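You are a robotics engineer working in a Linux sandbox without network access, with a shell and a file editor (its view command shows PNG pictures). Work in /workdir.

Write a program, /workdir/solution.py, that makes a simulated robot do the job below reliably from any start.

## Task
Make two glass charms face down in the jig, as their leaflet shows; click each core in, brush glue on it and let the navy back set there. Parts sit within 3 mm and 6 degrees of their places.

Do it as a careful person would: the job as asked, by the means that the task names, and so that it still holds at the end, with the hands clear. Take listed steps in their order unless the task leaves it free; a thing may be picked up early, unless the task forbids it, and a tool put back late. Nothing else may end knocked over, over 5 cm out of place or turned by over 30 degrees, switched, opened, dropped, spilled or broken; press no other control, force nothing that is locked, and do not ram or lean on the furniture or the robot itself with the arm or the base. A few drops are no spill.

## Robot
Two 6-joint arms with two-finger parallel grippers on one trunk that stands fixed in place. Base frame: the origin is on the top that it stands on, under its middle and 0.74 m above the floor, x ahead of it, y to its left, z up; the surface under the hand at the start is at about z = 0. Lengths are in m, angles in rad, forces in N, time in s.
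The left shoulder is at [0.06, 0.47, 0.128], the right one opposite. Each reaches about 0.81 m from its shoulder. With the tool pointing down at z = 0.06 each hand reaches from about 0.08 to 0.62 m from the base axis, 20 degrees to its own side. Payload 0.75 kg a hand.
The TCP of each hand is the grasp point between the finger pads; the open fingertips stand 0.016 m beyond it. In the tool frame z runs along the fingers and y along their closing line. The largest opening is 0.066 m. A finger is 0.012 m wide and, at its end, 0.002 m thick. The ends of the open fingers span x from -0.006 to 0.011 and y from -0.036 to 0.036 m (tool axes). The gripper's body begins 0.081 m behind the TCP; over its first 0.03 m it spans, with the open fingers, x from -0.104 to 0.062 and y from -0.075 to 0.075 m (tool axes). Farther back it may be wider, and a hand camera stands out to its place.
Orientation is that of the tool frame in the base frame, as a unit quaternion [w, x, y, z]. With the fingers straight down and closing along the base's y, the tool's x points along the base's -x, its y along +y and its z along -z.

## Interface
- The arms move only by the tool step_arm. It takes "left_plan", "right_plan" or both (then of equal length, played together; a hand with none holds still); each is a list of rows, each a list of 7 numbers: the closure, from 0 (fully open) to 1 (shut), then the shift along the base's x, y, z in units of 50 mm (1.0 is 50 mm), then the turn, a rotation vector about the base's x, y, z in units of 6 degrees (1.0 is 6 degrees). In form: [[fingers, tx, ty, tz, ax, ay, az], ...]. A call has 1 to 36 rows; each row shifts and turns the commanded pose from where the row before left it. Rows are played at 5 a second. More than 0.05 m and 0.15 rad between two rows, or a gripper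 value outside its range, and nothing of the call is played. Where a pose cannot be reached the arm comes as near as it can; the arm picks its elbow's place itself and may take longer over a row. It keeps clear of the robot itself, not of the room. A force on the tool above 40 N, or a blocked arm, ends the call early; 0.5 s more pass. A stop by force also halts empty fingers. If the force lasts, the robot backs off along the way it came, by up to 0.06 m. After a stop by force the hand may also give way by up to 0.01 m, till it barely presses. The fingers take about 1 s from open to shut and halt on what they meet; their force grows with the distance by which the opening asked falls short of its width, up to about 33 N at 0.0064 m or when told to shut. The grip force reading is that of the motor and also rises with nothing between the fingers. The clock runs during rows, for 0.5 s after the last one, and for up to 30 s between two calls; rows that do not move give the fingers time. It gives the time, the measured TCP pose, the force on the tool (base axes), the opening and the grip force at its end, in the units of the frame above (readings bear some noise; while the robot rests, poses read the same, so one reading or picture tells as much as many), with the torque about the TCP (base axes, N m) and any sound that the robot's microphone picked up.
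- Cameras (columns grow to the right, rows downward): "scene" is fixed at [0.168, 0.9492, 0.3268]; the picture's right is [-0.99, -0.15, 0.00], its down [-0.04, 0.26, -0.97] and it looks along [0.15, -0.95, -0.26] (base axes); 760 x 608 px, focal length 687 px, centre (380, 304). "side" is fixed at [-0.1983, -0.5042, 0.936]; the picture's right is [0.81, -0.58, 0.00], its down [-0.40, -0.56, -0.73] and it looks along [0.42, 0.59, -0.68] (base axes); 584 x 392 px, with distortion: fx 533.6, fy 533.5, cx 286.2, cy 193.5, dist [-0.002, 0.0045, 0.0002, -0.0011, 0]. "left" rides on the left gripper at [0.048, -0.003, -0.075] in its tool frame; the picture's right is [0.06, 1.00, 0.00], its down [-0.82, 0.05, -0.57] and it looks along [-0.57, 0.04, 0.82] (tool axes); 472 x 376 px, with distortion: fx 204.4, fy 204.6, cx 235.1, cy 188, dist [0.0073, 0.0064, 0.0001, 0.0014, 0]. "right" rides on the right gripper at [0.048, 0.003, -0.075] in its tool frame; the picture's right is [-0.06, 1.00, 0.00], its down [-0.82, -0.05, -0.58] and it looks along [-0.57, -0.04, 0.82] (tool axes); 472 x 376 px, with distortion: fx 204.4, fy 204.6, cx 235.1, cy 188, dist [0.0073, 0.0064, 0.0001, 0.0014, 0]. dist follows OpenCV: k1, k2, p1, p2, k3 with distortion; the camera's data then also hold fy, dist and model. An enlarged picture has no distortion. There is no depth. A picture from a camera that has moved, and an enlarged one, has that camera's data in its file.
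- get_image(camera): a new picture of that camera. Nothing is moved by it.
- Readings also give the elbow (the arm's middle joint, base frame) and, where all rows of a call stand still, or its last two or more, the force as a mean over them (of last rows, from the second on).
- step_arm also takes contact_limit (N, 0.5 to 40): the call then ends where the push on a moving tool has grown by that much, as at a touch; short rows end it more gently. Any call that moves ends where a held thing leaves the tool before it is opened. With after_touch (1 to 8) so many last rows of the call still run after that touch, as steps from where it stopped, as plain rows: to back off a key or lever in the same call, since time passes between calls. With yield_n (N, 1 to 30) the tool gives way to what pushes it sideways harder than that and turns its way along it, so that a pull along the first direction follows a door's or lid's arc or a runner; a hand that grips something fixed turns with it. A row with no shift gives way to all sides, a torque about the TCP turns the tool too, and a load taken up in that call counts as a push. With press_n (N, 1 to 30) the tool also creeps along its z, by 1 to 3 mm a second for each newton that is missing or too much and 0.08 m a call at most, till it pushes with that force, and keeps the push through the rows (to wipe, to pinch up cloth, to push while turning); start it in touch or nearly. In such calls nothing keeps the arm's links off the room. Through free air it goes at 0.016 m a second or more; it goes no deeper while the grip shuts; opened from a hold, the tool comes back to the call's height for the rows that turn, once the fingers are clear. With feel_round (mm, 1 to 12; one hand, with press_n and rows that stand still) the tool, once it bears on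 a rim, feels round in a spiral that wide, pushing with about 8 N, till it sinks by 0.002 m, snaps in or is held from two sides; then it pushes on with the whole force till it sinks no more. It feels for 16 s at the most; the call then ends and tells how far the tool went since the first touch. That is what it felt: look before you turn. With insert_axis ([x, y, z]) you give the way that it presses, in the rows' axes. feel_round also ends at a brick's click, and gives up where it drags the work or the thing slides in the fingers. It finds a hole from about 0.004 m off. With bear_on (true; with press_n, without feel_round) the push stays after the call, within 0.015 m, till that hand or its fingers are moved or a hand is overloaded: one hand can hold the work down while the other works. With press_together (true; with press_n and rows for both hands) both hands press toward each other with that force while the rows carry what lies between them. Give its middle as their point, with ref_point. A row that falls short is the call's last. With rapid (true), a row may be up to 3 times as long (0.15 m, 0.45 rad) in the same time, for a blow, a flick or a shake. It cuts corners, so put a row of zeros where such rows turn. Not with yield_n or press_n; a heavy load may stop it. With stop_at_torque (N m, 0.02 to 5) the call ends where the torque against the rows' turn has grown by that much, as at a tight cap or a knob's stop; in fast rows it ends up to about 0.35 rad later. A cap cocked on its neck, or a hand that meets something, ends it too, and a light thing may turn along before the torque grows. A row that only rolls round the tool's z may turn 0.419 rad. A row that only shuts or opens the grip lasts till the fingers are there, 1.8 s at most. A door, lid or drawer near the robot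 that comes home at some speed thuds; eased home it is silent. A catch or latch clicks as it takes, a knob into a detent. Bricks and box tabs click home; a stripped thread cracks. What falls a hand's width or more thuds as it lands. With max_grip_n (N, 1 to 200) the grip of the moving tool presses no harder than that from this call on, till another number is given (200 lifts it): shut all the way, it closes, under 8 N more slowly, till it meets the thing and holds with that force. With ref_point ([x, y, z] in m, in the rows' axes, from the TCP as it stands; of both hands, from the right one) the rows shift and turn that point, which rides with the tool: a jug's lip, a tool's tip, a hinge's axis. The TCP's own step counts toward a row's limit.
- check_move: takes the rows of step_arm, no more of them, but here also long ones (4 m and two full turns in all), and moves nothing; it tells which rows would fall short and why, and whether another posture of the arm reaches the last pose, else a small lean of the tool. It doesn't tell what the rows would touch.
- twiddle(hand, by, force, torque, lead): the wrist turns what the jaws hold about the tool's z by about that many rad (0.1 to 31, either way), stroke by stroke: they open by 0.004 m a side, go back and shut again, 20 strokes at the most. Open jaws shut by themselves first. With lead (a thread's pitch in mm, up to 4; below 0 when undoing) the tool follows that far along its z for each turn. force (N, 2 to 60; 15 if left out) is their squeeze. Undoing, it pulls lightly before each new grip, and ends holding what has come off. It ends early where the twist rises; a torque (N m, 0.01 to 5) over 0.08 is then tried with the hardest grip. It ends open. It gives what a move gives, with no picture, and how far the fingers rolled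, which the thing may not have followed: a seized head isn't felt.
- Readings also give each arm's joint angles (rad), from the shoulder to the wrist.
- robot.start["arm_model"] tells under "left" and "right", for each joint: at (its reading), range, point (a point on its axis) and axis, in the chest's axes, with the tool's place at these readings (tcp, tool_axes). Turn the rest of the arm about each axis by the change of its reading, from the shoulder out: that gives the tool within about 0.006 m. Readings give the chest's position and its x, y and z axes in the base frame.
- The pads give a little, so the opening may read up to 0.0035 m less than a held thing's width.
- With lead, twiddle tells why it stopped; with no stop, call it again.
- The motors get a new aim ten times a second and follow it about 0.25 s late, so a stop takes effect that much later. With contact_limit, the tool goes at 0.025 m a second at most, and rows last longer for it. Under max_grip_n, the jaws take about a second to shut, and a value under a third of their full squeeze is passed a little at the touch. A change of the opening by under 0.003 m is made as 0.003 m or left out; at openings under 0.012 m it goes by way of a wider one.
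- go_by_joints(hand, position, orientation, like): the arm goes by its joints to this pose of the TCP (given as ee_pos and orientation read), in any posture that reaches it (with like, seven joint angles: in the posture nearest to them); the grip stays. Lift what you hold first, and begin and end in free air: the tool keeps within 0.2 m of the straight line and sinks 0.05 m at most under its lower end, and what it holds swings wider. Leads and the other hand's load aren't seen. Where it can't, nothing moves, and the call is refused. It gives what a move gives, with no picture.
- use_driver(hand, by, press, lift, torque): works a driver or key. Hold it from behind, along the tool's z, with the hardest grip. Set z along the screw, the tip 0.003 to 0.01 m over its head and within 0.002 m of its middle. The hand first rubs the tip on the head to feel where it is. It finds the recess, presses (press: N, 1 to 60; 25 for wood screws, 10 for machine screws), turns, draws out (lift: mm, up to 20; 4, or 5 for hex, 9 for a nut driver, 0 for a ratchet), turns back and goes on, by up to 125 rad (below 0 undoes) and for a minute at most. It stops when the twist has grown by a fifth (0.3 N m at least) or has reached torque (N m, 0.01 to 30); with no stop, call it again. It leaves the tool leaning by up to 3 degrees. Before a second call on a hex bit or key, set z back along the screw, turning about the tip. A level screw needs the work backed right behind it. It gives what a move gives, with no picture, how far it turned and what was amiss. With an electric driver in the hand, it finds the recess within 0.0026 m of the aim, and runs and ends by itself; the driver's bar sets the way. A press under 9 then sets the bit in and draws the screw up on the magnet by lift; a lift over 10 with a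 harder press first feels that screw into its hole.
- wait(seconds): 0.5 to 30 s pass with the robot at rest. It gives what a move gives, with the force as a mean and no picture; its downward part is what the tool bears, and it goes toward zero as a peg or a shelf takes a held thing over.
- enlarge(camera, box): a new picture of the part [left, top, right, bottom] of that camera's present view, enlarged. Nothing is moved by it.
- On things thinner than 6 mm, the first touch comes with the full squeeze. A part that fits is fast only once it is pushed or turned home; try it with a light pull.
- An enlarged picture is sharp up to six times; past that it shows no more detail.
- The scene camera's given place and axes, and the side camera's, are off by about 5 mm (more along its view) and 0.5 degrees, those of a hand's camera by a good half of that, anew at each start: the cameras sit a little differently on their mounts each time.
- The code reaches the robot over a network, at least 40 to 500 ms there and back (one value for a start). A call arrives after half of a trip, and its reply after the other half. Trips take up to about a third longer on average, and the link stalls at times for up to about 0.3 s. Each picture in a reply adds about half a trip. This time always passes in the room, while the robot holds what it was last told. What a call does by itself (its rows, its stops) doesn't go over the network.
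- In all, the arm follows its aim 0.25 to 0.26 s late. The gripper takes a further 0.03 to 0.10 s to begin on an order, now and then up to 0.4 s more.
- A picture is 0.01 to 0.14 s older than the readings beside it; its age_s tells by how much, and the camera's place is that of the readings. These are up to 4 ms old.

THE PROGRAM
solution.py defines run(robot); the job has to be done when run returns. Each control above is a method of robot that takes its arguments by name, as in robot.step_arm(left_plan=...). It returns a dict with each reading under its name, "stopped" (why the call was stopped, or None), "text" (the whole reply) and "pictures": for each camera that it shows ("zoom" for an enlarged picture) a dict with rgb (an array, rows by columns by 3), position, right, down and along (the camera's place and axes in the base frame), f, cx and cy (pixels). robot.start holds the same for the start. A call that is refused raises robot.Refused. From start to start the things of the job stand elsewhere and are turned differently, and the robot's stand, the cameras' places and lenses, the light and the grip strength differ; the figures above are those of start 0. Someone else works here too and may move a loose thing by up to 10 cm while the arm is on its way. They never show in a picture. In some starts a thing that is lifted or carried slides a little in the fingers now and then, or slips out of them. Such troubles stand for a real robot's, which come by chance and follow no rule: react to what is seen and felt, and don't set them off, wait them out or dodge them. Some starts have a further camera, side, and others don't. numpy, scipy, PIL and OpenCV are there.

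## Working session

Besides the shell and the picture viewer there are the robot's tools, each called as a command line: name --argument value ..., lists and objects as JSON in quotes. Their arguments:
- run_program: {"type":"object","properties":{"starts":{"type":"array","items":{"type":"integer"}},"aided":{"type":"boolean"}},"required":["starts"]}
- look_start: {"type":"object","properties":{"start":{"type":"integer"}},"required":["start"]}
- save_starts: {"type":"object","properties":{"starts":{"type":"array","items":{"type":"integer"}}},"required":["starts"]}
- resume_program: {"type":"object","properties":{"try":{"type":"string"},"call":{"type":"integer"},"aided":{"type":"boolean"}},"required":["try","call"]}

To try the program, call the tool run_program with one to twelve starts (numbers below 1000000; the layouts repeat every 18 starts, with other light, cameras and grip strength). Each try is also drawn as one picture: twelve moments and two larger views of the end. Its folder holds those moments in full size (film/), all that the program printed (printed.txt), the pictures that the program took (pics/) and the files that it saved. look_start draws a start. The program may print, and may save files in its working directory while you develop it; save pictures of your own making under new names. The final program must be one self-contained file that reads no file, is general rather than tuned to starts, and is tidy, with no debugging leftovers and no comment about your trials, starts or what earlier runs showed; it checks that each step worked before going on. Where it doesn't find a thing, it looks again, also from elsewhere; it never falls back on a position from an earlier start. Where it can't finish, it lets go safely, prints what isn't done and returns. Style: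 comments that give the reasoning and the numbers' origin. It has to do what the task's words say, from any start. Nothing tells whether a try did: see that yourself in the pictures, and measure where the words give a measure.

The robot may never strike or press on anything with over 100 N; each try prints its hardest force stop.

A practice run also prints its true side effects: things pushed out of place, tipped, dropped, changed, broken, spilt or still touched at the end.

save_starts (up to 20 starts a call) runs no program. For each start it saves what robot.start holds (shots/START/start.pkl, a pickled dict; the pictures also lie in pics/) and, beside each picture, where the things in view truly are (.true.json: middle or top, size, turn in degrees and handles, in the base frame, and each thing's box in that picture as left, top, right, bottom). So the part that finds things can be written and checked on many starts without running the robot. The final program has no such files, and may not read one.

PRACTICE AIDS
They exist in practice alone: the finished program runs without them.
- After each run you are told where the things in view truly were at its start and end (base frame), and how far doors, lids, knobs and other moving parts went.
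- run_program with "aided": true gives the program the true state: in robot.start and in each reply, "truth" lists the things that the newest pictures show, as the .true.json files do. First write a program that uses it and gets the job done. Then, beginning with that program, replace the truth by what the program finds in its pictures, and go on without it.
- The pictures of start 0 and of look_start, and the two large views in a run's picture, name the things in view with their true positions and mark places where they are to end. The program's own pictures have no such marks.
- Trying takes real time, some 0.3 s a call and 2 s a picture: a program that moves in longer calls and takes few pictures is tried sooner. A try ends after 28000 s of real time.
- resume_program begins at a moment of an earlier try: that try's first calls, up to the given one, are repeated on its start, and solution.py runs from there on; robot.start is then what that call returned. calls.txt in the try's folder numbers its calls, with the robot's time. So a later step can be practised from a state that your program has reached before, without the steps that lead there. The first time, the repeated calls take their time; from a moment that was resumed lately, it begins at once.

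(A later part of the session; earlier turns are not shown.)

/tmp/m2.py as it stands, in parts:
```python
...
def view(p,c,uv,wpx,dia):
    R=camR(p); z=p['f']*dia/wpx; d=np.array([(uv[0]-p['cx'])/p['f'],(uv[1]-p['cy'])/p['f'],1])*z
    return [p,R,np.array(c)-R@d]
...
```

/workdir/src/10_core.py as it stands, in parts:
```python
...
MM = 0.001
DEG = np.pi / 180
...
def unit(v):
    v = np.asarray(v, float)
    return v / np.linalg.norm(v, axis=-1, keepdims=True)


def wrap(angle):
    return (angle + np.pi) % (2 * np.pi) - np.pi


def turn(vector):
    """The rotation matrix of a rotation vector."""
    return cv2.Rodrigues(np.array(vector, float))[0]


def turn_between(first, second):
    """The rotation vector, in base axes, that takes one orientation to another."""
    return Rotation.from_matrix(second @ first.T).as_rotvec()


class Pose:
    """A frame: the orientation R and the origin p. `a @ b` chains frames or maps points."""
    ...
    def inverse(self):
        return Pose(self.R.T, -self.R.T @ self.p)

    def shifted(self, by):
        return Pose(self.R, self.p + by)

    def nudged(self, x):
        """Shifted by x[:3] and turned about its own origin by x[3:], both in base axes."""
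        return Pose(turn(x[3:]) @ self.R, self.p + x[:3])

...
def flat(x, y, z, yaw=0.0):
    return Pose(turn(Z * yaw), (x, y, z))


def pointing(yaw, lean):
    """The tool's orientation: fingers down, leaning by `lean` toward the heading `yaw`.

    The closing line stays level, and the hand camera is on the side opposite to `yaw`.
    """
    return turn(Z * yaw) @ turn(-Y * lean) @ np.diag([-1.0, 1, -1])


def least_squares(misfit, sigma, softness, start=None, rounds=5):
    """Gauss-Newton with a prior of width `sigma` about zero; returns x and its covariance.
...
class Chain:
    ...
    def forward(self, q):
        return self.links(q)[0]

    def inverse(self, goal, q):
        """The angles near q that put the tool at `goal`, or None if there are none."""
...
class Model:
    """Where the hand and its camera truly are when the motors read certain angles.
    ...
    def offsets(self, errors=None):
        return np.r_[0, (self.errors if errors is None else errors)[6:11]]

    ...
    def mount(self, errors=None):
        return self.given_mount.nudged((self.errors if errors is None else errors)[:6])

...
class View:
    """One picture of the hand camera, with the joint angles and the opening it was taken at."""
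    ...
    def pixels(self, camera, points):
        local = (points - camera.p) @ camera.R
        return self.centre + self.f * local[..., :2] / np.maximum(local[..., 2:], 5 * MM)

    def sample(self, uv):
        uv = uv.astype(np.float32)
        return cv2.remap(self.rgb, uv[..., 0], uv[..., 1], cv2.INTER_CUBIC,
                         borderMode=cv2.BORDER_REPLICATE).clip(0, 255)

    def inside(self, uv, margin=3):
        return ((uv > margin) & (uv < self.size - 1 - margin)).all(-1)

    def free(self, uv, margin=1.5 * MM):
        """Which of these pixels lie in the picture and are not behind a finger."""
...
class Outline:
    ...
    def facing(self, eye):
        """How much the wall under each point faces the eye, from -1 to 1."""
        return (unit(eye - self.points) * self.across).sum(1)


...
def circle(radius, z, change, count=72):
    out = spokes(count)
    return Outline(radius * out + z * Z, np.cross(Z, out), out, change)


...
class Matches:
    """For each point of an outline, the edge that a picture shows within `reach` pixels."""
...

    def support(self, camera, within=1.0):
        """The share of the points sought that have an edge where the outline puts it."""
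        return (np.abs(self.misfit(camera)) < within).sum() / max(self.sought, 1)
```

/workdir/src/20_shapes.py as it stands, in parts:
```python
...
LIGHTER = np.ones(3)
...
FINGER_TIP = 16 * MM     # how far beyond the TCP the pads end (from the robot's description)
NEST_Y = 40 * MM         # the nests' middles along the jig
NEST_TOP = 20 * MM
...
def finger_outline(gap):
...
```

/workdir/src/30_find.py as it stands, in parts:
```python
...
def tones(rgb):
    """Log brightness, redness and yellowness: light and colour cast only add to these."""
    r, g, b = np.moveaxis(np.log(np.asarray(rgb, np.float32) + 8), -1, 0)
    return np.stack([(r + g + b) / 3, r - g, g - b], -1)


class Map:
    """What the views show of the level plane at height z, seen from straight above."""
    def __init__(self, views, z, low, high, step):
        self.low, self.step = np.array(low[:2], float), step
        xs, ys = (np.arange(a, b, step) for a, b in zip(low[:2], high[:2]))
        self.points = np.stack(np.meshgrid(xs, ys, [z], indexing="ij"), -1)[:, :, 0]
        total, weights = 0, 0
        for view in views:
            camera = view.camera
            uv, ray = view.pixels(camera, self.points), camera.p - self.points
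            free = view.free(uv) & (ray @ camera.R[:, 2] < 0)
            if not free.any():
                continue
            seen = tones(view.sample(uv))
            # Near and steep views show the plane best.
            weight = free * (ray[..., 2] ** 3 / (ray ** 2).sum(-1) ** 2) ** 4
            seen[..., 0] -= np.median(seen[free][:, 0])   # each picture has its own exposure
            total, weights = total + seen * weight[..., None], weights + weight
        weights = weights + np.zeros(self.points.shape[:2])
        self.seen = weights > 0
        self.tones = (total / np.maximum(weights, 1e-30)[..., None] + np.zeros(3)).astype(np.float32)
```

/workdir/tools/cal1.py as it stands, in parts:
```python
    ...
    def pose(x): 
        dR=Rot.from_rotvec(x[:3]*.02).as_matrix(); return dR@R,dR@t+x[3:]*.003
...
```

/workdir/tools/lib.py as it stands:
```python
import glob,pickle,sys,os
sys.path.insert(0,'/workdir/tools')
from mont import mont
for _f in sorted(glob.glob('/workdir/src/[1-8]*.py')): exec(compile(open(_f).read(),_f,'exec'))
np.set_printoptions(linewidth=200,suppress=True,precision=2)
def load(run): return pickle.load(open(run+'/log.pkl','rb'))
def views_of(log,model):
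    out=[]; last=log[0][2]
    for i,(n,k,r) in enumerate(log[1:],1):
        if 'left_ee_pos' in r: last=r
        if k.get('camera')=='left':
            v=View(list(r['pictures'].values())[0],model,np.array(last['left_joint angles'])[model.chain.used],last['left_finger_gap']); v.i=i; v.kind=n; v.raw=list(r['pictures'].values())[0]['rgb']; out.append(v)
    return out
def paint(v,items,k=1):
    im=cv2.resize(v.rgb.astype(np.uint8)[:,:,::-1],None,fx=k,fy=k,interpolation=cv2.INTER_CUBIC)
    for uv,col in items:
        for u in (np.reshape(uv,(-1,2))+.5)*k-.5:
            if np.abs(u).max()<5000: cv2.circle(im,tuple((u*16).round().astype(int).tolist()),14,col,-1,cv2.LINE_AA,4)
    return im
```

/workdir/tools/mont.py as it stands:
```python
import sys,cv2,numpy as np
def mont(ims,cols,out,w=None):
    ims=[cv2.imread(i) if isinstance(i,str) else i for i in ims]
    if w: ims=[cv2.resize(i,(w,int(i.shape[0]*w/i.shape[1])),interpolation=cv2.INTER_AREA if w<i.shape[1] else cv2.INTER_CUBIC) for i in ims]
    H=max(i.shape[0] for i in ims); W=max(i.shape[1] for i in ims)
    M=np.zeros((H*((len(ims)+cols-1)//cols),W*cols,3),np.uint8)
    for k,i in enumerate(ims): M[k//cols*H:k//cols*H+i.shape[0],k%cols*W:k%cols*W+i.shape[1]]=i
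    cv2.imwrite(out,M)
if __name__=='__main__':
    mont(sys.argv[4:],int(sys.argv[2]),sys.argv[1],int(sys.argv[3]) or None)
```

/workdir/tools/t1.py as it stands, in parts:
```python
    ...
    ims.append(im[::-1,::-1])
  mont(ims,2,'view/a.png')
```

```bash
cd /workdir && python - <<'E'
s=open('src/10_core.py').read()
s=s.replace("""    def inside(self, uv, margin=3):""","""    def inside(self, uv, margin=8):""")
s+='''

class Fit:
    """The pose near `guess` at which a thing's outline lies on the edges in the views.

    `outline` gives the edges that are sharp from an eye's place, `spread` how far off the
    guess may be (shift and turn), and `reach` the width of the first search.
    """

    def __init__(self, views, outline, guess, spread, reach):
        cameras, x = [view.camera for view in views], np.zeros(6)
        scale = views[0].f / np.linalg.norm(guess.p - cameras[0].p)
        reach = max(reach * scale, 3)
        for width in [*np.geomspace(reach, 3, 1 + int(np.ceil(np.log2(reach / 3)))), 2.5]:
            eyes = [guess.nudged(x).inverse() @ camera for camera in cameras]
            self.matches = [Matches(view, eye, outline(eye.p), width) for view, eye in zip(views, eyes)]

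            def misfit(x):
                back = guess.nudged(x).inverse()
                return np.concatenate([m.misfit(back @ c) for m, c in zip(self.matches, cameras)])
            x, _ = least_squares(misfit, spread, width / 4, x, 2)
        self.pose = guess.nudged(x)
        self.support = (np.abs(misfit(x)) < 1.2).sum() / max(sum(m.sought for m in self.matches), 1)


def spread(across, up, tilt, yaw):
    return np.array([across * MM, across * MM, up * MM, tilt * DEG, tilt * DEG, yaw * DEG])
'''
s=s.replace('''
    def support(self, camera, within=1.0):
        """The share of the points sought that have an edge where the outline puts it."""
        return (np.abs(self.misfit(camera)) < within).sum() / max(self.sought, 1)
''','')
open('src/10_core.py','w').write(s)
s=open('src/30_find.py').read()
s=s.replace('''        self.tones = (total / np.maximum(weights, 1e-30)[..., None] + np.zeros(3)).astype(np.float32)
''','''        self.tones = (total / np.maximum(weights, 1e-30)[..., None] + np.zeros(3)).astype(np.float32)
        if self.seen.any():
            self.tones[~self.seen] = np.median(self.tones[self.seen], 0)

    def match(self, drawing, radius, yaws, where=True):
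        """The pose at which a drawing fits best, and their correlation there."""
        half = int(radius / self.step) + 1
        line = np.arange(-half, half + 1) * self.step
        grid = np.stack(np.meshgrid(line, line, [0], indexing="ij"), -1)[:, :, 0]
        # Shadows change the brightness, so the colours count more.
        weights = np.float32([0.4, 1, 1])
        image = cv2.copyMakeBorder(self.tones * weights, *[half] * 4, cv2.BORDER_REPLICATE)
        best = (None, -1)
        for yaw in yaws:
            local = grid @ turn(Z * yaw) / MM
            drawn = np.full(grid.shape, np.nan, np.float32)
            for area, tone in drawing(local[..., 0], local[..., 1]):
                drawn[area] = tone
            mask = np.isfinite(drawn[..., 0]).astype(np.float32)
            drawn = np.nan_to_num(drawn - np.nanmean(drawn, (0, 1))) * weights
            sums = cv2.filter2D(np.dstack([image, (image ** 2).sum(-1)]), -1, mask)
            # A small floor under the variance keeps blank stretches from matching by chance.
            variance = sums[..., 3] - (sums[..., :3] ** 2).sum(-1) / mask.sum() + 0.002 * mask.sum()
            product = sum(cv2.filter2D(image[..., c], -1, drawn[..., c]) for c in range(3))
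            score = (product / np.sqrt(variance * (drawn ** 2).sum()))[half:-half, half:-half]
            score = np.where(where & self.seen, score, -1)
            at = np.unravel_index(score.argmax(), score.shape)
            if score[at] > best[1]:
                best = (flat(*self.points[at][:2], 0, yaw), score[at])
        return best


# Tones against the grey table's, as measured in pictures.
GREY, BROWN, CORK, GREEN = (0, 0, 0), (-0.5, 0.25, 0.15), (0, 0.25, 0.4), (-0.4, -0.2, 0.15)
WHITE, YELLOW, DARK = (0.6, 0, 0), (0.45, 0.07, 0.27), (-0.15, 0, -0.03)


def jig_drawing(x, y):
    nest = np.hypot(x, np.abs(y) - NEST_Y / MM)
    return [((np.abs(x) < 50) & (np.abs(y) < 80), GREY), ((np.abs(x) < 40) & (np.abs(y) < 80), BROWN),
            ((nest > 16.5) & (nest < 30), CORK)]
''')
open('src/30_find.py','w').write(s)
E
cat > src/40_arm.py <<'E'


# ---------------------------------------------------------------- the arm

class Trouble(Exception):
    """Something went otherwise than planned."""


def read_pose(reply, hand):
    return Pose(Rotation.from_quat(np.roll(reply[hand + "_orientation"], -1)).as_matrix(),
                reply[hand + "_ee_pos"])


class Arm:
    """The left arm. The poses that go in and out are true ones, not the motors' readings."""
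    OPEN = 66 * MM
    GRID = 0.1 * MM      # the commanded position is kept to this step, so rows are whole steps

    def __init__(self, robot):
        self.robot, self.model, self.closure = robot, Model(robot.start), 0.0
        self.chain = self.model.chain
        self.take(robot.start)

    def take(self, reply):
        self.reply, self.gap = reply, reply["left_finger_gap"]
        self.force = np.array(reply["left_contact_force"])
        self.q = self.chain.inverse(read_pose(reply, "left"),
                                    np.array(reply["left_joint angles"])[self.chain.used])

    @property
    def hand(self):
        return self.model.hand(self.q)

    def angles(self, goal):
        """The readings that belong to a pose with the elbow up, or None if it is out of reach."""
        away = goal.p - self.chain.points[0]
        heading = np.arctan2(away[1], away[0])
        roll = np.arctan2(-goal.R[0, 1], goal.R[1, 1]) - heading
        q = self.chain.inverse(goal, [-heading, 0.2, 1.5, 0, 1.4, wrap(roll)])
        if q is None:
            return None
        q = wrap(q - self.model.offsets())
        return q if (q > self.chain.low + 0.08).all() and (q < self.chain.high - 0.08).all() else None

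    def play(self, poses, turning=True, **options):
        """Rows that lead from the first of these commanded poses through the others."""
        places = np.round(np.array([pose.p - poses[0].p for pose in poses]) / self.GRID) * self.GRID
        rows = [[self.closure, *(shift / (50 * MM)), *(turning * turn_between(a.R, b.R) / (6 * DEG))]
                for shift, a, b in zip(np.diff(places, axis=0), poses, poses[1:])]
        for first in range(0, len(rows), 36):
            self.take(self.robot.step_arm(left_plan=np.array(rows[first:first + 36]).tolist(), **options))
            if self.reply["stopped"]:
                return False
        return True

    def shift(self, *legs, **options):
        """Moves without turning; each leg is a shift and the number of rows for it."""
        steps = [np.zeros(3)] + [np.asarray(by) / rows for by, rows in legs for _ in range(rows)]
        return self.play([Pose(p=p) for p in np.cumsum(steps, 0)], False, **options)

    def follow(self, way):
        """Goes through these joint angles, in rows of 30 mm and 0.12 rad at most."""
        poses = [self.chain.forward(way[0])]
        for a, b in zip(way, way[1:]):
            fine = [self.chain.forward(q) for q in np.linspace(a, b, 9)]
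            length = sum(max(np.linalg.norm(v.p - u.p) / 0.03, np.linalg.norm(turn_between(u.R, v.R)) / 0.12)
                         for u, v in zip(fine, fine[1:]))
            poses += [self.chain.forward(q) for q in np.linspace(a, b, int(length) + 2)[1:]]
        if not self.play(poses):
            raise Trouble("the arm was stopped on its way: " + str(self.reply["stopped"]))

    def open(self, gap=OPEN, rows=3):
        self.closure = 1 - gap / self.OPEN
        self.shift((np.zeros(3), rows))

    def shut(self, force):
        self.closure = 1.0
        self.shift((np.zeros(3), 1), max_grip_n=force)

    def look(self, point=None, width=None):
        """A picture: the whole of it, or so wide a stretch around a point."""
        if point is None:
            reply = self.robot.get_image(camera="left")
        else:
            whole = self.robot.start["pictures"]["left"]
            size = np.array(np.shape(whole["rgb"])[1::-1], float)
            local = self.model.camera(self.q).inverse() @ point
            box = size * np.clip(whole["f"] * width / local[2] / size[1], 1 / 6, 1)
            middle = [whole["cx"], whole["cy"]] + whole["f"] * local[:2] / local[2]
            corner = np.clip(middle - box / 2, 0, size - box)
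            reply = self.robot.enlarge(camera="left", box=np.r_[corner, corner + box].tolist())
        return View(next(iter(reply["pictures"].values())), self.model, self.q, self.gap)
E
cat > src/50_room.py <<'E'


# ---------------------------------------------------------------- knowing the room

# Places and leans of the tool from which the hand camera sees the whole work top.
SURVEY = [(0.28, 0.08, 0.24, 0), (0.17, 0.10, 0.25, 0), (0.19, 0.30, 0.25, 0),
          (0.30, 0.36, 0.25, 0), (0.39, 0.33, 0.25, 10), (0.35, 0.10, 0.25, 15)]
TOP_LOW, TOP_HIGH = (0.02, -0.24), (0.62, 0.62)


class Calibration:
    """Learns the arm's errors and the jig's place from pictures of the fixed jig and the fingers."""
    # Headings and leans that turn each wrist joint over a wide range.
    LOOKS = [(0, -15), (-40, 10), (-90, -20), (-140, 5), (-170, -20), (-100, 10), (-45, -25),
             (5, 10), (50, -20), (90, 5)]

    def __init__(self, arm, views):
        self.arm, self.model = arm, arm.model
        found = [Map([view], NEST_TOP, TOP_LOW, TOP_HIGH, 2 * MM).match(
            jig_drawing, 0.1, np.arange(-90, 90, 6) * DEG) for view in views]
        self.first, score = max(found, key=lambda f: f[1])
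        if score < 0.55:
            raise Trouble("the jig isn't in sight")
        self.x, self.jig_edges, self.finger_edges = np.zeros(15), [], []

    def jig(self, x=None):
        x = self.x if x is None else x
        return self.first.nudged(np.r_[x[11:14], 0, 0, x[14]])

    def adjust(self, softness):
        def misfit(x):
            back = self.jig(x).inverse()
            # The arm's own scatter blurs the jig's edges, but not the fingers'.
            return np.concatenate(
                [m.misfit(back @ self.model.camera(m.view.q, x)) / 3 for m in self.jig_edges]
                + [m.misfit(self.model.mount(x)) for m in self.finger_edges])
        self.x, _ = least_squares(misfit, np.r_[Model.SPREAD, 0.03, 0.03, 1 * MM, 0.1], softness, self.x, 3)
        self.model.errors = self.x[:11]
        return np.median(np.abs(misfit(self.x)))

    def add_fingers(self, view):
        for reach in (16, 8, 4, 2.5):
            self.finger_edges.append(Matches(view, self.model.mount(), finger_outline(view.gap), reach, False))
            self.adjust(reach / 4)
            last = self.finger_edges.pop()
        self.finger_edges.append(last)

    def add_jig(self, view):
        jig = self.jig()
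        guess, _ = Map([view], NEST_TOP, jig.p - 0.13, jig.p + 0.13, 1.5 * MM).match(
            jig_drawing, 0.1, jig.yaw + np.arange(-12, 13, 3) * DEG)
        fit = Fit([view], jig_outline, guess, spread(10, 10, 5, 5), 4 * MM)
        if fit.support > 0.5:
            self.jig_edges += fit.matches
            self.adjust(3)
        return fit

    def run(self, go):
        for yaw, lean in self.LOOKS:
            middle = self.jig() @ (NEST_TOP * Z)
            camera = Pose(pointing(self.first.yaw + yaw * DEG, lean * DEG)) @ self.model.mount()
            # From 0.21 m the jig fills the picture and the fingers stay 0.08 m over the table.
            goal = Pose(camera.R, middle - 0.21 * camera.R[:, 2]) @ self.model.mount().inverse()
            if self.arm.angles(goal) is not None:
                go(goal)
                self.add_jig(self.arm.look(middle, 0.2))
        self.add_fingers(self.arm.look(self.arm.hand @ (5 * MM * Z), 0.075))
        if len(self.jig_edges) < 6 or self.adjust(0.4) > 0.4:
            raise Trouble("the pictures of the jig don't agree")
E
cat > tools/dev.py <<'E'


import pickle, time, traceback
np.set_printoptions(linewidth=200,suppress=True,precision=2)
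class Rec:
    def __init__(s,robot): s._r=robot; s.start=robot.start; s.Refused=robot.Refused; s.log=[('start',{},robot.start)]; s.notes=[]
    def __getattr__(s,name):
        def f(**k):
            r=getattr(s._r,name)(**k); s.log.append((name,k,r)); return r
        return f
    def save(s):
        out=[]
        for n,k,r in s.log:
            r=dict(r); r['pictures']={c:{**p,'rgb':cv2.imencode('.png',np.asarray(p['rgb']))[1]} for c,p in r.get('pictures',{}).items() if n!='start' or c=='left'}; out.append((n,k,r))
        pickle.dump(out,open('log.pkl','wb')); pickle.dump(s.notes,open('notes.pkl','wb'))
def run(robot):
    rec=Rec(robot)
    try: experiment(rec)
    except Exception: traceback.print_exc(file=__import__('sys').stdout)
    finally: rec.save()
E
python - <<'E'
s=open('/workdir/tools/lib.py').read()
s=s.replace("def load(run): return pickle.load(open(run+'/log.pkl','rb'))","""def load(run):
    L=pickle.load(open(run+'/log.pkl','rb'))
    for n,k,r in L:
        for p in r.get('pictures',{}).values():
            if p['rgb'].ndim<3: p['rgb']=cv2.imdecode(p['rgb'],1)
    return L
def notes(run): return pickle.load(open(run+'/notes.pkl','rb'))
class Replay:
    def __init__(s,log): s.log=log; s.start=log[0][2]; s.i=0; s.Refused=Exception
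    def __getattr__(s,name):
        def f(**k):
            s.i+=1; n,_,r=s.log[s.i]; assert n==name,(s.i,n,name); return r
        return f
def rgb_of(m,wb=True):
    t=m.tones.copy()
    if wb: t[...,1:]-=np.median(t[m.seen][:,1:],0)
    L,a,b=np.moveaxis(t,-1,0); g=L-(a-b)/3; return np.ascontiguousarray((np.exp(np.stack([g-b,g,g+a],-1))*150-8).clip(0,255).astype(np.uint8)*m.seen[...,None])""")
open('/workdir/tools/lib.py','w').write(s)
E
cat > mk.sh <<'E'
#!/bin/bash
# usage: mk.sh exp/file.py   -> solution.py = src + dev wrapper + experiment
cd /workdir; cat src/[1-8]*.py tools/dev.py "$@" > solution.py; python -m py_compile solution.py && echo built
E
chmod +x mk.sh
cat > tools/t3.py <<'E'
from lib import *
import time
for run in ['008_start0','008_start1','008_start6','008_start14']:
    log=load('runs/'+run); A=Arm(Replay(log)); V=views_of(log,A.model); t=time.time()
    C=Calibration(A,[v for v in V if v.kind=='get_image'][:2]); print(run,C.first.p,C.first.yaw,time.time()-t)
    Zs=[v for v in V if v.kind=='enlarge']
    print([round(C.add_jig(v).support,2) for v in Zs[:10]],C.adjust(.4),C.x*1e3,time.time()-t)
    g=Pose(pointing(.5,.2),[.3,.1,.05]); q=A.angles(g); print(q,A.model.hand(q).p)
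E
python tools/t3.py; python -c "
import pickle,numpy as np;np.set_printoptions(linewidth=200,suppress=True,precision=2)
for x in pickle.load(open('view/x0.pkl','rb')):print(x*1e3)"
```

```text
008_start0 [0.33 0.16 0.  ] 0.0 3.730292797088623
[np.float64(1.0), np.float64(1.0), np.float64(0.4), np.float64(0.93), np.float64(0.99), np.float64(0.96), np.float64(0.96), np.float64(0.97), np.float64(0.99), np.float64(0.93)] 0.06652522280951033 [ -2.36  -0.51   1.57   0.46   3.95   0.82   0.33   1.24 -23.88 -30.35 -36.69  11.28   2.57   0.25   4.  ] 6.672845363616943
[ 1.08  0.4   1.64 -0.2   1.15  1.72] [0.3  0.1  0.05]
008_start1 [0.29 0.16 0.  ] 0.0 3.623826265335083
[np.float64(1.0), np.float64(0.98), np.float64(1.0), np.float64(0.99), np.float64(0.99), np.float64(1.0), np.float64(0.99), np.float64(0.98), np.float64(0.96), np.float64(0.97)] 0.0853896452934309 [ 0.9   0.86  3.45  2.24  1.82 -0.28  0.9  -1.32 10.61  3.31  2.22 -2.44 -3.64  0.11 -9.9 ] 6.621505975723267
[ 1.09  0.4   1.64 -0.23  1.11  1.68] [0.3  0.1  0.05]
008_start6 [0.29 0.18 0.  ] 0.0 3.622030258178711
[np.float64(1.0), np.float64(0.98), np.float64(1.0), np.float64(0.99), np.float64(0.97), np.float64(1.0), np.float64(0.99), np.float64(0.98), np.float64(0.96), np.float64(0.99)] 0.09454924150583288 [ -2.88  -0.56  -0.53  -3.45   0.28   1.31   1.38   0.91  40.24 -40.73 -62.95   2.39 -29.13  -0.02 -10.75] 6.5701515674591064
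[ 1.09  0.4   1.64 -0.26  1.16  1.75] [0.3  0.1  0.05]
008_start14 [0.29 0.17 0.  ] 0.0 3.6943254470825195
[np.float64(1.0), np.float64(0.97), np.float64(1.0), np.float64(0.99), np.float64(0.98), np.float64(1.0), np.float64(0.99), np.float64(0.99), np.float64(0.97), np.float64(0.98)] 0.08275944973910133 [  1.95   1.8   -4.42   0.98   2.51  -0.41  -3.44   2.68  21.55  -1.41  -4.65  -5.33 -12.3    0.65  -8.03] 6.703040838241577
[ 1.09  0.4   1.63 -0.24  1.12  1.69] [0.3  0.1  0.05]
[ -2.02  -0.49   0.54  -0.54   2.78   0.72   2.07   1.66 -22.93 -31.14 -31.56  33.23  -7.4    9.37]
[  1.15   0.94   2.61   2.01   1.    -0.4    2.48  -1.03  11.22   3.55   8.05 -26.8  -11.63  -3.65]
[ -2.46  -0.02  -1.21  -1.63  -1.03   1.08   1.74   1.38  40.28 -41.33 -58.63 -21.73 -15.25  -6.57]
[  2.07   2.15  -5.08   1.96   1.75  -0.59  -0.53   2.63  22.19  -1.74   0.67 -27.51 -12.48  -2.54]
[ -1.48   0.54   0.55   3.56   0.05   0.37   2.82   1.27 -24.51 -30.1  -27.37  33.32  -6.65  13.21]
[ -2.28   0.33  -0.78   0.52  -2.66   1.08   1.29   1.77  40.53 -41.68 -63.61 -21.76 -15.2  -11.61]
```

```bash
cd /workdir && cat >> src/20_shapes.py <<'E'


BLUER = np.array([-0.5, -0.3, 1.0])
BEZEL_RADIUS, BEZEL_HEIGHT, BEZEL_MOUTH, BEZEL_LIP = np.array([21.5, 7.8, 20.15, 17.25]) * MM
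DISC_RADIUS = 19 * MM


def passing(points, eye, z):
    """How far from the z axis the lines of sight to these points cross the height z."""
    at = points + (eye - points) * (z - points[:, 2:]) / (eye[2] - points[:, 2:])
    return np.hypot(at[:, 0], at[:, 1])


def bezel_outline(eye):
    """A loose bezel's silhouette: its frame is under its middle, with x along the tab."""
    top, foot = circle(BEZEL_RADIUS, BEZEL_HEIGHT, BLUER), circle(BEZEL_RADIUS, 0, BLUER)
    lip, mouth = circle(BEZEL_LIP, 0.7 * MM, -BLUER), circle(BEZEL_MOUTH, BEZEL_HEIGHT, -BLUER)
    return (top[top.facing(eye) < 0] + foot[foot.facing(eye) > 0]
            + lip[passing(lip.points, eye, BEZEL_HEIGHT) < BEZEL_MOUTH]
            + mouth[passing(mouth.points, eye, 0.7 * MM) < BEZEL_LIP])
E
cat >> src/40_arm.py <<'E'

    def come_down(self, by):
        """Shifts by this much, ending in a slow, slanted descent.

        The joints stick anywhere within some millimetres of their command. Coming from the
        same side each time, with every joint still moving, they stop within about 0.4 mm.
        """
        sideways = unit(np.cross(Z, self.hand.p - self.chain.points[0]))
        run_up = 20 * MM * Z + 7 * MM * sideways
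        last = 3 * MM * unit(run_up)
        if not self.shift((by + run_up, 2), (last - run_up, 3), (-last, 12)):
            raise Trouble("the hand met something: " + str(self.reply["stopped"]))

    def settle(self, point, place, within, tries=7):
        """Brings a point of the hand down to a place; returns by how much it still misses."""
        for attempt in range(tries):
            miss = place - self.hand @ point
            if attempt and np.linalg.norm(miss / within) < 1 + 0.1 * attempt:
                break
            # Later misses are mostly scatter, so they are only partly made up for.
            self.come_down(miss * (1 if attempt < 2 else 0.6))
        return place - self.hand @ point
E
cat > exp/p1.py <<'E'
def travel(arm,goal,height=0.15):
    hand=arm.hand; top=max(height,min(hand.p[2],goal.p[2]))
    way=[arm.q]
    for a,z0,z1 in((hand,hand.p[2],max(top,hand.p[2])),(goal,max(top,goal.p[2]),goal.p[2])):
        for z in np.linspace(z0,z1,4):
            q=arm.angles(a.shifted((z-a.p[2])*Z))
            if q is not None and np.abs(q-way[-1]).max()>2e-3: way.append(q)
    assert arm.angles(goal) is not None,'unreachable'
    arm.follow(way)
def prepare(robot):
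    arm=Arm(robot)
    r=np.array(robot.start['right_ee_pos'])
    if r[1]>-0.3:
        d=np.array([.33,-.40,.26])-r; n=int(np.linalg.norm(d)/.03)+1; robot.step_arm(right_plan=[[0,*map(float,d/n/.05),0,0,0]]*n)
    V=[]; T={}
    for x,y,z,l in SURVEY:
        travel(arm,Pose(pointing(0,l*DEG),(x,y,z))); V.append(arm.look())
    for n,k,r in robot.log:
        for t in r.get('truth',[]): T[(t['name'],tuple(t['centre']))]=t
    C=Calibration(arm,V[:2]); C.run(lambda g:travel(arm,g,0.09)); print('cal',C.x*1e3,C.adjust(.4),len(C.jig_edges),'t',arm.reply['time'])
    robot.notes.append(('cal',C.x,C.jig().R,C.jig().p))
    return arm,C,V,list(T.values())
def grip_point(lean,depth):
    return np.array([3.6*MM+3.3*MM*min(lean/(25*DEG),1.4),0,FINGER_TIP-depth+(1.3*MM*lean/(25*DEG))])
def hover(arm,R,point,place,up):
    goal=Pose(R,place+up*Z-R@point); travel(arm,goal.shifted(.01*Z),.13)
    e0=turn_between(arm.hand.R,R)/DEG
    arm.follow([arm.q,arm.angles(goal.shifted(.01*Z))]); arm.come_down(goal@point-arm.hand@point)
    print('   hover: ori err',e0,turn_between(arm.hand.R,R)/DEG,'miss',(goal@point-arm.hand@point)*1e3)
def disc_outline(change):
    return lambda eye:circle(DISC_RADIUS,0,change)
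KINDS={'glass cabochon':(.021,.002,-LIGHTER),'picture disc':(.019,.001,-LIGHTER),'inked core':(.021,.003,np.array([-1,-.6,0.])),'navy card back':(.019,.001,np.array([.3,.6,-1]))}
def tab_yaw(view,pose):
    a=np.arange(0,360,1.)*DEG; P=np.array([[r,y] for r in(26,29,32) for y in(0,)]+[[35.5+dx,dy] for dx in(-2.5,0,2.5) for dy in(-3,0,3)])*MM
    pts=np.stack([np.cos(a)[:,None]*P[:,0]-np.sin(a)[:,None]*P[:,1],np.sin(a)[:,None]*P[:,0]+np.cos(a)[:,None]*P[:,1],0*a[:,None]+0*P[:,0]+7.3*MM],-1)
    uv=view.pixels(view.camera,pose@pts); L=np.where(view.free(uv),tones(view.sample(uv))[...,0],np.nan); L=np.where(np.isnan(L),np.nanmedian(L),L).mean(1)
    L=cv2.GaussianBlur(np.tile(L,3)[None],(0,0),3)[0,360:720]; return a[L.argmin()]
def note(robot,*a): robot.notes.append((len(robot.log)-1,)+a)
def shots(arm,robot,place,tag):
    arm.look(place,.08); note(robot,tag,place)
def truth_of(robot,name,near):
    T=[t for t in robot.log[-1][2].get('truth',[]) if t['name']==name]
    if T: t=min(T,key=lambda t:np.linalg.norm(np.array(t['centre'])-near)); return t['centre'],t['yaw'],t['tilt'],t['foot_top_z']
def do_bezel(robot,arm,C,t,side):
    jig=C.jig(); yaw=(t['yaw']+90)*DEG; guess=flat(*(np.array(t['centre'][:2])-9.5*MM*np.array([np.cos(yaw),np.sin(yaw)])),0,yaw)
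    flip=min((0,np.pi),key=lambda f:abs(wrap(yaw+f+.9)))
    point=grip_point(0,0); R=pointing(yaw+flip,0)
    hover(arm,R,point,guess.p,.045)
    v=arm.look(guess.p,.1); f=Fit([v],bezel_outline,guess,spread(10,.5,1,.01),10*MM); note(robot,'bezel',f.pose.R,f.pose.p)
    ty=tab_yaw(v,f.pose); print('bezel fit',(f.pose.p-guess.p)*1e3,f.support,'tab',wrap(ty)/DEG)
    place=f.pose.p+3*MM*Z
    arm.open(.058,1); print('  miss',arm.settle(point,place,np.array([1,1,.8])*MM)*1e3); arm.shut(12); print('  gap',arm.gap,arm.reply['left_gripper_force'])
    held=arm.hand.inverse()@flat(*f.pose.p,yaw+ty); held.p[1]=0
    arm.shift((.04*Z,4)); v=arm.look(arm.hand@held.p,.08); f=Fit([v],bezel_outline,arm.hand@held,spread(2,1,2,.01),3*MM); note(robot,'bezel',f.pose.R,f.pose.p)
    h2=arm.hand.inverse()@f.pose; print('  held',held.p*1e3,h2.p*1e3,turn_between(held.R,h2.R)/DEG,f.support); held=h2
    nest=jig@flat(0,side*NEST_Y,NEST_TOP); R=pointing(jig.yaw+flip-wrap(ty),0)
    hover(arm,R,held.p,nest.p,.035); shots(arm,robot,nest.p+.02*Z,'over')
    print('  miss',arm.settle(held.p,nest.p+6*MM*Z,np.array([.5,.5,1])*MM)*1e3); shots(arm,robot,nest.p,'at')
    arm.shift((-4*MM*Z,8)); print('  down',(arm.hand@held.p-nest.p)*1e3,arm.force); arm.open(.052,2); arm.shift((.045*Z,4)); arm.open(); shots(arm,robot,nest.p,'after'); print('  truth',truth_of(robot,'brass bezel',nest.p),nest.p*1e3)
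def do_disc(robot,arm,C,t,side,force):
    jig=C.jig(); top,thick,change=KINDS[t['name']]; yaw=(t['yaw']+90)*DEG; guess=flat(*t['centre'][:2],top,yaw)
    away=guess.p-arm.chain.points[0]; lean=np.interp(np.hypot(*away[:2]),[.55,.585,.62,.655],[0,10,20,30])*DEG
    ty=np.arctan2(away[1],away[0]) if lean else -.5
    point=grip_point(lean,0); R=pointing(ty,lean)
    hover(arm,R,point,guess.p,.035)
    v=arm.look(guess.p,.08); f=Fit([v],disc_outline(change),guess,spread(10,.5,.3,.01),9*MM); note(robot,'disc',f.pose.R,f.pose.p)
    print(t['name'],'fit',(f.pose.p-guess.p)*1e3,f.support,'lean',lean/DEG)
    place=f.pose.p-(thick+1.5*MM)*Z
    arm.open(.052,1); print('  miss',arm.settle(point,place,np.array([1,1,.6])*MM)*1e3); arm.shut(force); print('  gap',arm.gap,arm.reply['left_gripper_force'])
    held=arm.hand.inverse()@flat(*f.pose.p,yaw); held.p[1]=0
    arm.shift((.04*Z,4)); v=arm.look(arm.hand@held.p,.06); f=Fit([v],disc_outline(change),arm.hand@held,spread(2,1,3,.01),3*MM); note(robot,'disc',f.pose.R,f.pose.p)
    h2=arm.hand.inverse()@f.pose; print('  held',held.p*1e3,h2.p*1e3,turn_between(held.R,h2.R)/DEG,f.support,'gap',arm.gap); held=h2
    nest=jig@flat(0,side*NEST_Y,NEST_TOP); R=pointing(ty+jig.yaw-yaw,lean)
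    hover(arm,R,held.p,nest.p,.04); shots(arm,robot,nest.p+.025*Z,'over')
    tips=nest.p+(BEZEL_HEIGHT+.8*MM)*Z; place=tips+(arm.hand.R@(held.p-point))[2]*Z
    print('  miss',arm.settle(held.p,place,np.array([.5,.5,.8])*MM)*1e3,arm.force,'disc top at',place[2]*1e3)
    arm.open(.046,2); shots(arm,robot,nest.p,'at'); arm.shift((.045*Z,4)); arm.open(); shots(arm,robot,nest.p,'after'); print('  truth',truth_of(robot,t['name'],nest.p),arm.reply['text'][-200:] if 'sound' in arm.reply['text'] else '')
def experiment(robot):
    arm,C,V,T=prepare(robot); jig=C.jig()
    B=sorted([t for t in T if t['name']=='brass bezel'],key=lambda t:(t['centre'][2]>.0045,np.hypot(t['centre'][0]-.06,t['centre'][1]-.47)))
    do_bezel(robot,arm,C,B[0],1)
    for name in KINDS:
        t=max([t for t in T if t['name']==name],key=lambda t:t['centre'][1])
        do_disc(robot,arm,C,t,1,4)
        if name=='inked core': break
E
./mk.sh exp/p1.py
```

```text
built
```

run_program --starts '[9,13]' --aided true

```text
start 9: the program ran to its end; ended at 258 s after 125 calls; force stops 0; side effects: none; picture: runs/016_start9/film.png
truly, at the start (base frame, m): brass bezel middle [0.415, 0.097, 0.004], turned 91.0 degrees; glass cabochon middle [0.17, 0.351, 0.018], turned -77.0 degrees; picture disc middle [0.264, 0.3, 0.019], turned -77.0 degrees; navy card back middle [0.334, 0.316, 0.019], turned -77.0 degrees; brass bezel middle [0.2, 0.191, 0.004], turned 62.0 degrees; glass cabochon middle [0.235, -0.08, 0.018], turned -83.0 degrees; picture disc middle [0.306, -0.001, 0.019], turned -83.0 degrees; navy card back middle [0.378, 0.008, 0.019], turned -83.0 degrees; inked core middle [0.248, 0.369, 0.02], turned -77.0 degrees; inked core middle [0.315, -0.071,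 0.02], turned -83.0 degrees; album page middle [0.375, -0.463, 0.017], turned -90.0 degrees; album page middle [0.375, -0.551, 0.017], turned -90.0 degrees; album front cover middle [0.375, -0.375, 0.018], turned -90.0 degrees; album leaflet middle [0.559, -0.375, 0.133], turned -90.0 degrees; page board middle [0.375, -0.375, 0.008], turned -90.0 degrees; nut board middle [0.245, -0.525, 0.004], turned -90.0 degrees
truly, at the end (base frame, m): brass bezel middle [0.415, 0.097, 0.004], turned 91.0 degrees; glass cabochon middle [0.285, 0.2, 0.023], turned -89.0 degrees; picture disc middle [0.284, 0.199, 0.027], turned -91.0 degrees; navy card back middle [0.334, 0.317, 0.019], turned -77.0 degrees; brass bezel middle [0.276, 0.206, 0.024], turned 52.0 degrees; glass cabochon middle [0.235, -0.08, 0.018], turned -83.0 degrees; picture disc middle [0.306, -0.001, 0.019], turned -83.0 degrees; navy card back middle [0.378, 0.008, 0.019], turned -83.0 degrees; inked core middle [0.286, 0.2, 0.03], turned -90.0 degrees; inked core middle [0.315, -0.071, 0.02], turned -83.0 degrees; left layer board middle [0.251, 0.334, 0.009], turned -77.0 degrees; album page middle [0.375, -0.463, 0.017], turned -90.0 degrees; sample charm middle [0.32, 0.385, 0.014], turned -77.0 degrees; album page middle [0.375, -0.551, 0.017], turned -90.0 degrees; album front cover middle [0.375, -0.375, 0.018], turned -90.0 degrees; album leaflet middle [0.559, -0.375, 0.133], turned -90.0 degrees
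cal [  5.05  -2.27   0.46  -5.77  -2.56  -1.59  -3.55   2.67  -8.59 -25.47  18.94   2.75  -7.81   0.74   0.16] 0.08648244438072678 7 t 46.0
   hover: ori err [ 0.08 -0.64 -0.36] [-0.16 -0.24  0.14] miss [-1.44 -0.78  0.  ]
bezel fit [5.58 3.16 0.4 ] 0.9027777777777778 tab -140.99999999999997
  miss [0.78 0.28 0.53]
  gap 0.0423 9.2
  held [ 2.18  0.   16.85] [ 2.66  0.44 15.84] [-0.88  0.48 -0.02] 0.873015873015873
   hover: ori err [ 1.99  0.79 -0.1 ] [-0.11 -0.04 -0.07] miss [ 2.36 -0.93  0.3 ]
  miss [ 0.06 -0.05  0.45]
  down [-0.16 -0.26  4.66] [ 0.7  0.8 18.5]
  truth ([0.277, 0.205, 0.024], 52.0, 0, [0.02, 0.028]) [290.74 202.19  20.74]
   hover: ori err [1.45 1.67 0.  ] [-0.16 -0.05  0.05] miss [-0.32 -0.85  0.39]
glass cabochon fit [4.93 2.21 1.42] 0.9166666666666666 lean 0.0
  miss [ 0.17  0.68 -0.39]
  gap 0.0372 4.3
  held [ 4.22  0.   12.1 ] [ 4.29 -0.11 12.04] [ 1.1  -0.25  0.02] 0.9622641509433962 gap 0.0372
   hover: ori err [1.11 0.49 0.3 ] [ 0.06 -0.09 -0.18] miss [0.05 0.24 1.59]
  miss [-0.13  0.09  0.41] [ 2.1 -1.5  4.1] disc top at 33.2929937029842
  truth ([0.286, 0.2, 0.023], -89.0, 12, [0.015, 0.031]) 
   hover: ori err [1.2  1.76 0.29] [ 0.06  0.16 -0.03] miss [-1.95 -0.7   0.78]
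picture disc fit [3.87 3.48 1.63] 1.0 lean 0.0
  miss [ 1.01 -0.1  -0.05]
  gap 0.0372 5.1
  held [ 2.86  0.   12.45] [ 2.7   0.19 12.86] [-0.83 -2.48 -0.04] 0.8301886792452831 gap 0.0372
   hover: ori err [ 1.46  1.33 -0.56] [-0.11  0.34  0.07] miss [ 4.    1.   -0.59]
  miss [ 0.19 -0.53  0.52] [-0.5  1.1  3.9] disc top at 32.47613886373563
  truth ([0.286, 0.2, 0.027], -90.0, 12, [0.023, 0.032]) 
   hover: ori err [1.54 2.05 0.14] [ 0.01 -0.16  0.07] miss [ 0.79 -1.01  0.09]
inked core fit [4.46 2.35 1.29] 1.0 lean 0.0
  miss [ 0.62 -0.19 -0.31]
  gap 0.0372 4.4
  held [ 2.68  0.   11.4 ] [ 3.06  0.24 10.91] [-0.34 -0.51 -0.01] 0.8679245283018868 gap 0.0372
   hover: ori err [ 1.11  1.34 -0.19] [-0.04 -0.05 -0.18] miss [-0.72 -0.13 -0.94]
  miss [ 0.02 -0.35  0.11] [ 2.1 -1.1  4.8] disc top at 34.42885275587205
  truth ([0.286, 0.2, 0.03], -90.0, 9, [0.024, 0.035])

start 13: the program ran to its end; ended at 250 s after 120 calls; force stops 0; side effects: none; picture: runs/016_start13/film.png
truly, at the start (base frame, m): brass bezel middle [0.141, 0.134, 0.004], turned -50.0 degrees; glass cabochon middle [0.241, 0.447, 0.018], turned -100.0 degrees; picture disc middle [0.308, 0.364, 0.019], turned -100.0 degrees; navy card back middle [0.379, 0.352, 0.019], turned -100.0 degrees; brass bezel middle [0.389, 0.154, 0.004], turned 173.0 degrees; glass cabochon middle [0.125, -0.07, 0.018], turned -90.0 degrees; picture disc middle [0.206, -0.001, 0.019], turned -90.0 degrees; navy card back middle [0.278, -0.002, 0.019], turned -90.0 degrees; inked core middle [0.32, 0.433, 0.02], turned -100.0 degrees; inked core middle [0.205, -0.071, 0.02], turned -90.0 degrees; brush glue middle [0.27, -0.071, 0.068], turned -90.0 degrees; right layer board middle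 [0.2, -0.036, 0.022], turned -90.0 degrees; spine strap middle [0.235, -0.199, 0.021], turned -90.0 degrees; album page middle [0.375, -0.199, 0.017], turned -90.0 degrees; charm leaflet middle [0.557, 0.109, 0.133], turned -92.0 degrees; sample charm middle [0.393, 0.421, 0.014], turned -100.0 degrees
truly, at the end (base frame, m): brass bezel middle [0.294, 0.2, 0.024], turned -91.0 degrees; glass cabochon middle [0.285, 0.201, 0.02], turned -90.0 degrees; picture disc middle [0.304, 0.366, 0.019], turned -91.0 degrees; navy card back middle [0.378, 0.352, 0.019], turned -100.0 degrees; brass bezel middle [0.389, 0.154, 0.004], turned 173.0 degrees; glass cabochon middle [0.125, -0.07, 0.018], turned -90.0 degrees; picture disc middle [0.206, -0.001, 0.019], turned -90.0 degrees; navy card back middle [0.278, -0.002, 0.019], turned -90.0 degrees; inked core middle [0.285, 0.201, 0.028], turned -90.0 degrees; inked core middle [0.205, -0.071, 0.02], turned -90.0 degrees; left layer board middle [0.308, 0.4, 0.009], turned -100.0 degrees; sample charm middle [0.392, 0.421, 0.014], turned -100.0 degrees; album front cover middle [0.375, -0.375, 0.018], turned -90.0 degrees; right layer board middle [0.2, -0.036, 0.022], turned -90.0 degrees; album page middle [0.375, -0.463, 0.017], turned -90.0 degrees; page board middle [0.375, -0.375, 0.008], turned -90.0 degrees
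cal [ -0.64  -2.17   0.25  -4.75  -2.05  -8.19   5.98   6.16   3.42 -19.82 -37.48   3.93  -6.43  -1.14  -5.63] 0.09906473449622483 8 t 51.8
   hover: ori err [-1.24 -0.13 -0.5 ] [-0.   -0.13  0.1 ] miss [-0.61  0.09 -3.79]
bezel fit [ 0.76 -0.49  1.03] 0.875 tab 0.0
  miss [ 0.4  -0.84 -0.11]
  gap 0.0424 9.6
  held [ 3.39  0.   17.7 ] [ 3.23  0.27 17.55] [-0.16 -0.1   0.  ] 0.953125
   hover: ori err [ 1.95 -0.96  0.22] [ 0.22 -0.31  0.24] miss [-0.48 -0.55  0.13]
  miss [-0.01 -0.02 -0.06]
  down [ 0.12 -0.58  2.49] [ 2.1 -1.   7. ]
  truth ([0.294, 0.2, 0.024], -91.0, 0, [0.02, 0.028]) [286.16 199.57  18.86]
   hover: ori err [-2.35 -0.28  0.53] [-0.02 -0.12 -0.25] miss [ 0.04 -1.24  1.7 ]
glass cabochon fit [ 0.92  0.02 -0.37] 1.0 lean 0.0
  miss [-0.53  0.05 -0.55]
  gap 0.0374 4.7
  held [ 3.23  0.   12.16] [ 3.08  0.06 11.92] [0.53 1.07 0.  ] 0.9814814814814815 gap 0.0374
   hover: ori err [-0.04  1.49 -0.09] [-0.25  0.13 -0.12] miss [ 1.34 -0.7   0.53]
  miss [-0.4  -0.22 -0.27] [ 1.8 -1.1  4.8] disc top at 31.539975728062768
  truth ([0.285, 0.201, 0.02], -90.0, 0, [0.016, 0.023]) 
   hover: ori err [2.05 1.7  0.21] [ 0.08 -0.19  0.22] miss [ 0.86 -0.54  0.78]
picture disc fit [ 0.01  0.35 -1.18] 1.0 lean 0.0
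  miss [-0.2  -0.16 -0.15]
  gap 0.0373 4.3
  held [ 3.42  0.   12.95] [ 3.83 -0.07 12.4 ] [ 1.27 -2.18  0.06] 0.06521739130434782 gap 0.0202
   hover: ori err [-0.27  0.71  0.12] [-0.02  0.11  0.22] miss [-0.94 -1.5   0.61]
  miss [ 0.05  0.28 -0.28] [ 1. -1.  4.] disc top at 31.058149757871526
  truth ([0.304, 0.366, 0.019], -91.0, 0, [0.018, 0.019]) 
   hover: ori err [ 1.96  1.3  -0.38] [ 0.34 -0.09  0.1 ] miss [ 0.27 -0.38  0.96]
inked core fit [ 0.37 -0.   -1.76] 1.0 lean 0.0
  miss [ 0.52 -0.15  0.31]
  gap 0.0374 4.2
  held [ 3.43  0.   10.78] [ 2.71  0.03 12.56] [-1.86 -5.65  0.03] 0.7962962962962963 gap 0.0374
   hover: ori err [-0.21  1.85  0.03] [0.13 0.32 0.11] miss [-0.76 -0.89  0.77]
  miss [ 0.31  0.17 -0.08] [ 2.3 -1.4  5.8] disc top at 30.903447112632442
  truth ([0.285, 0.201, 0.028], -90.0, 0, [0.026, 0.029])
```

```bash
cd /workdir && cat > tools/see.py <<'E'
from lib import *
# usage: see.py run [cols] [first last]  : noted pictures with overlays
run=sys.argv[1]; cols=int(sys.argv[2]) if len(sys.argv)>2 else 5
log=load('runs/'+run); N=notes('runs/'+run); M=Model(log[0][2]); M.errors=[n for n in N if n[0]=='cal'][-1][1][:11]
V={v.i:v for v in views_of(log,M)}; ims=[]; N=[n for n in N if n[0] in V]
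if len(sys.argv)>3: N=eval('N['+sys.argv[3]+']') if ':' in sys.argv[3] else [N[int(i)] for i in sys.argv[3].split(',')]
for n in N:
    v=V[n[0]]; it=[]
    if n[1] in('disc','bezel'):
        P=Pose(n[2],n[3]); o=circle(DISC_RADIUS,0,LIGHTER,24) if n[1]=='disc' else bezel_outline(P.inverse()@v.camera.p)[::3]
        it=[(v.pixels(v.camera,P@o.points),(255,0,255))]
    v.rgb=v.raw; im=paint(v,it); cv2.putText(im,f'{n[0]} {n[1]}',(5,25),0,.8,(0,0,255),2); ims.append(im)
mont(ims,cols,'view/a.png',min(472,1800//cols))
E
python tools/see.py 016_start9 5; cp view/a.png view/b.png; python tools/see.py 016_start13 5
```

```text
(no output)
```

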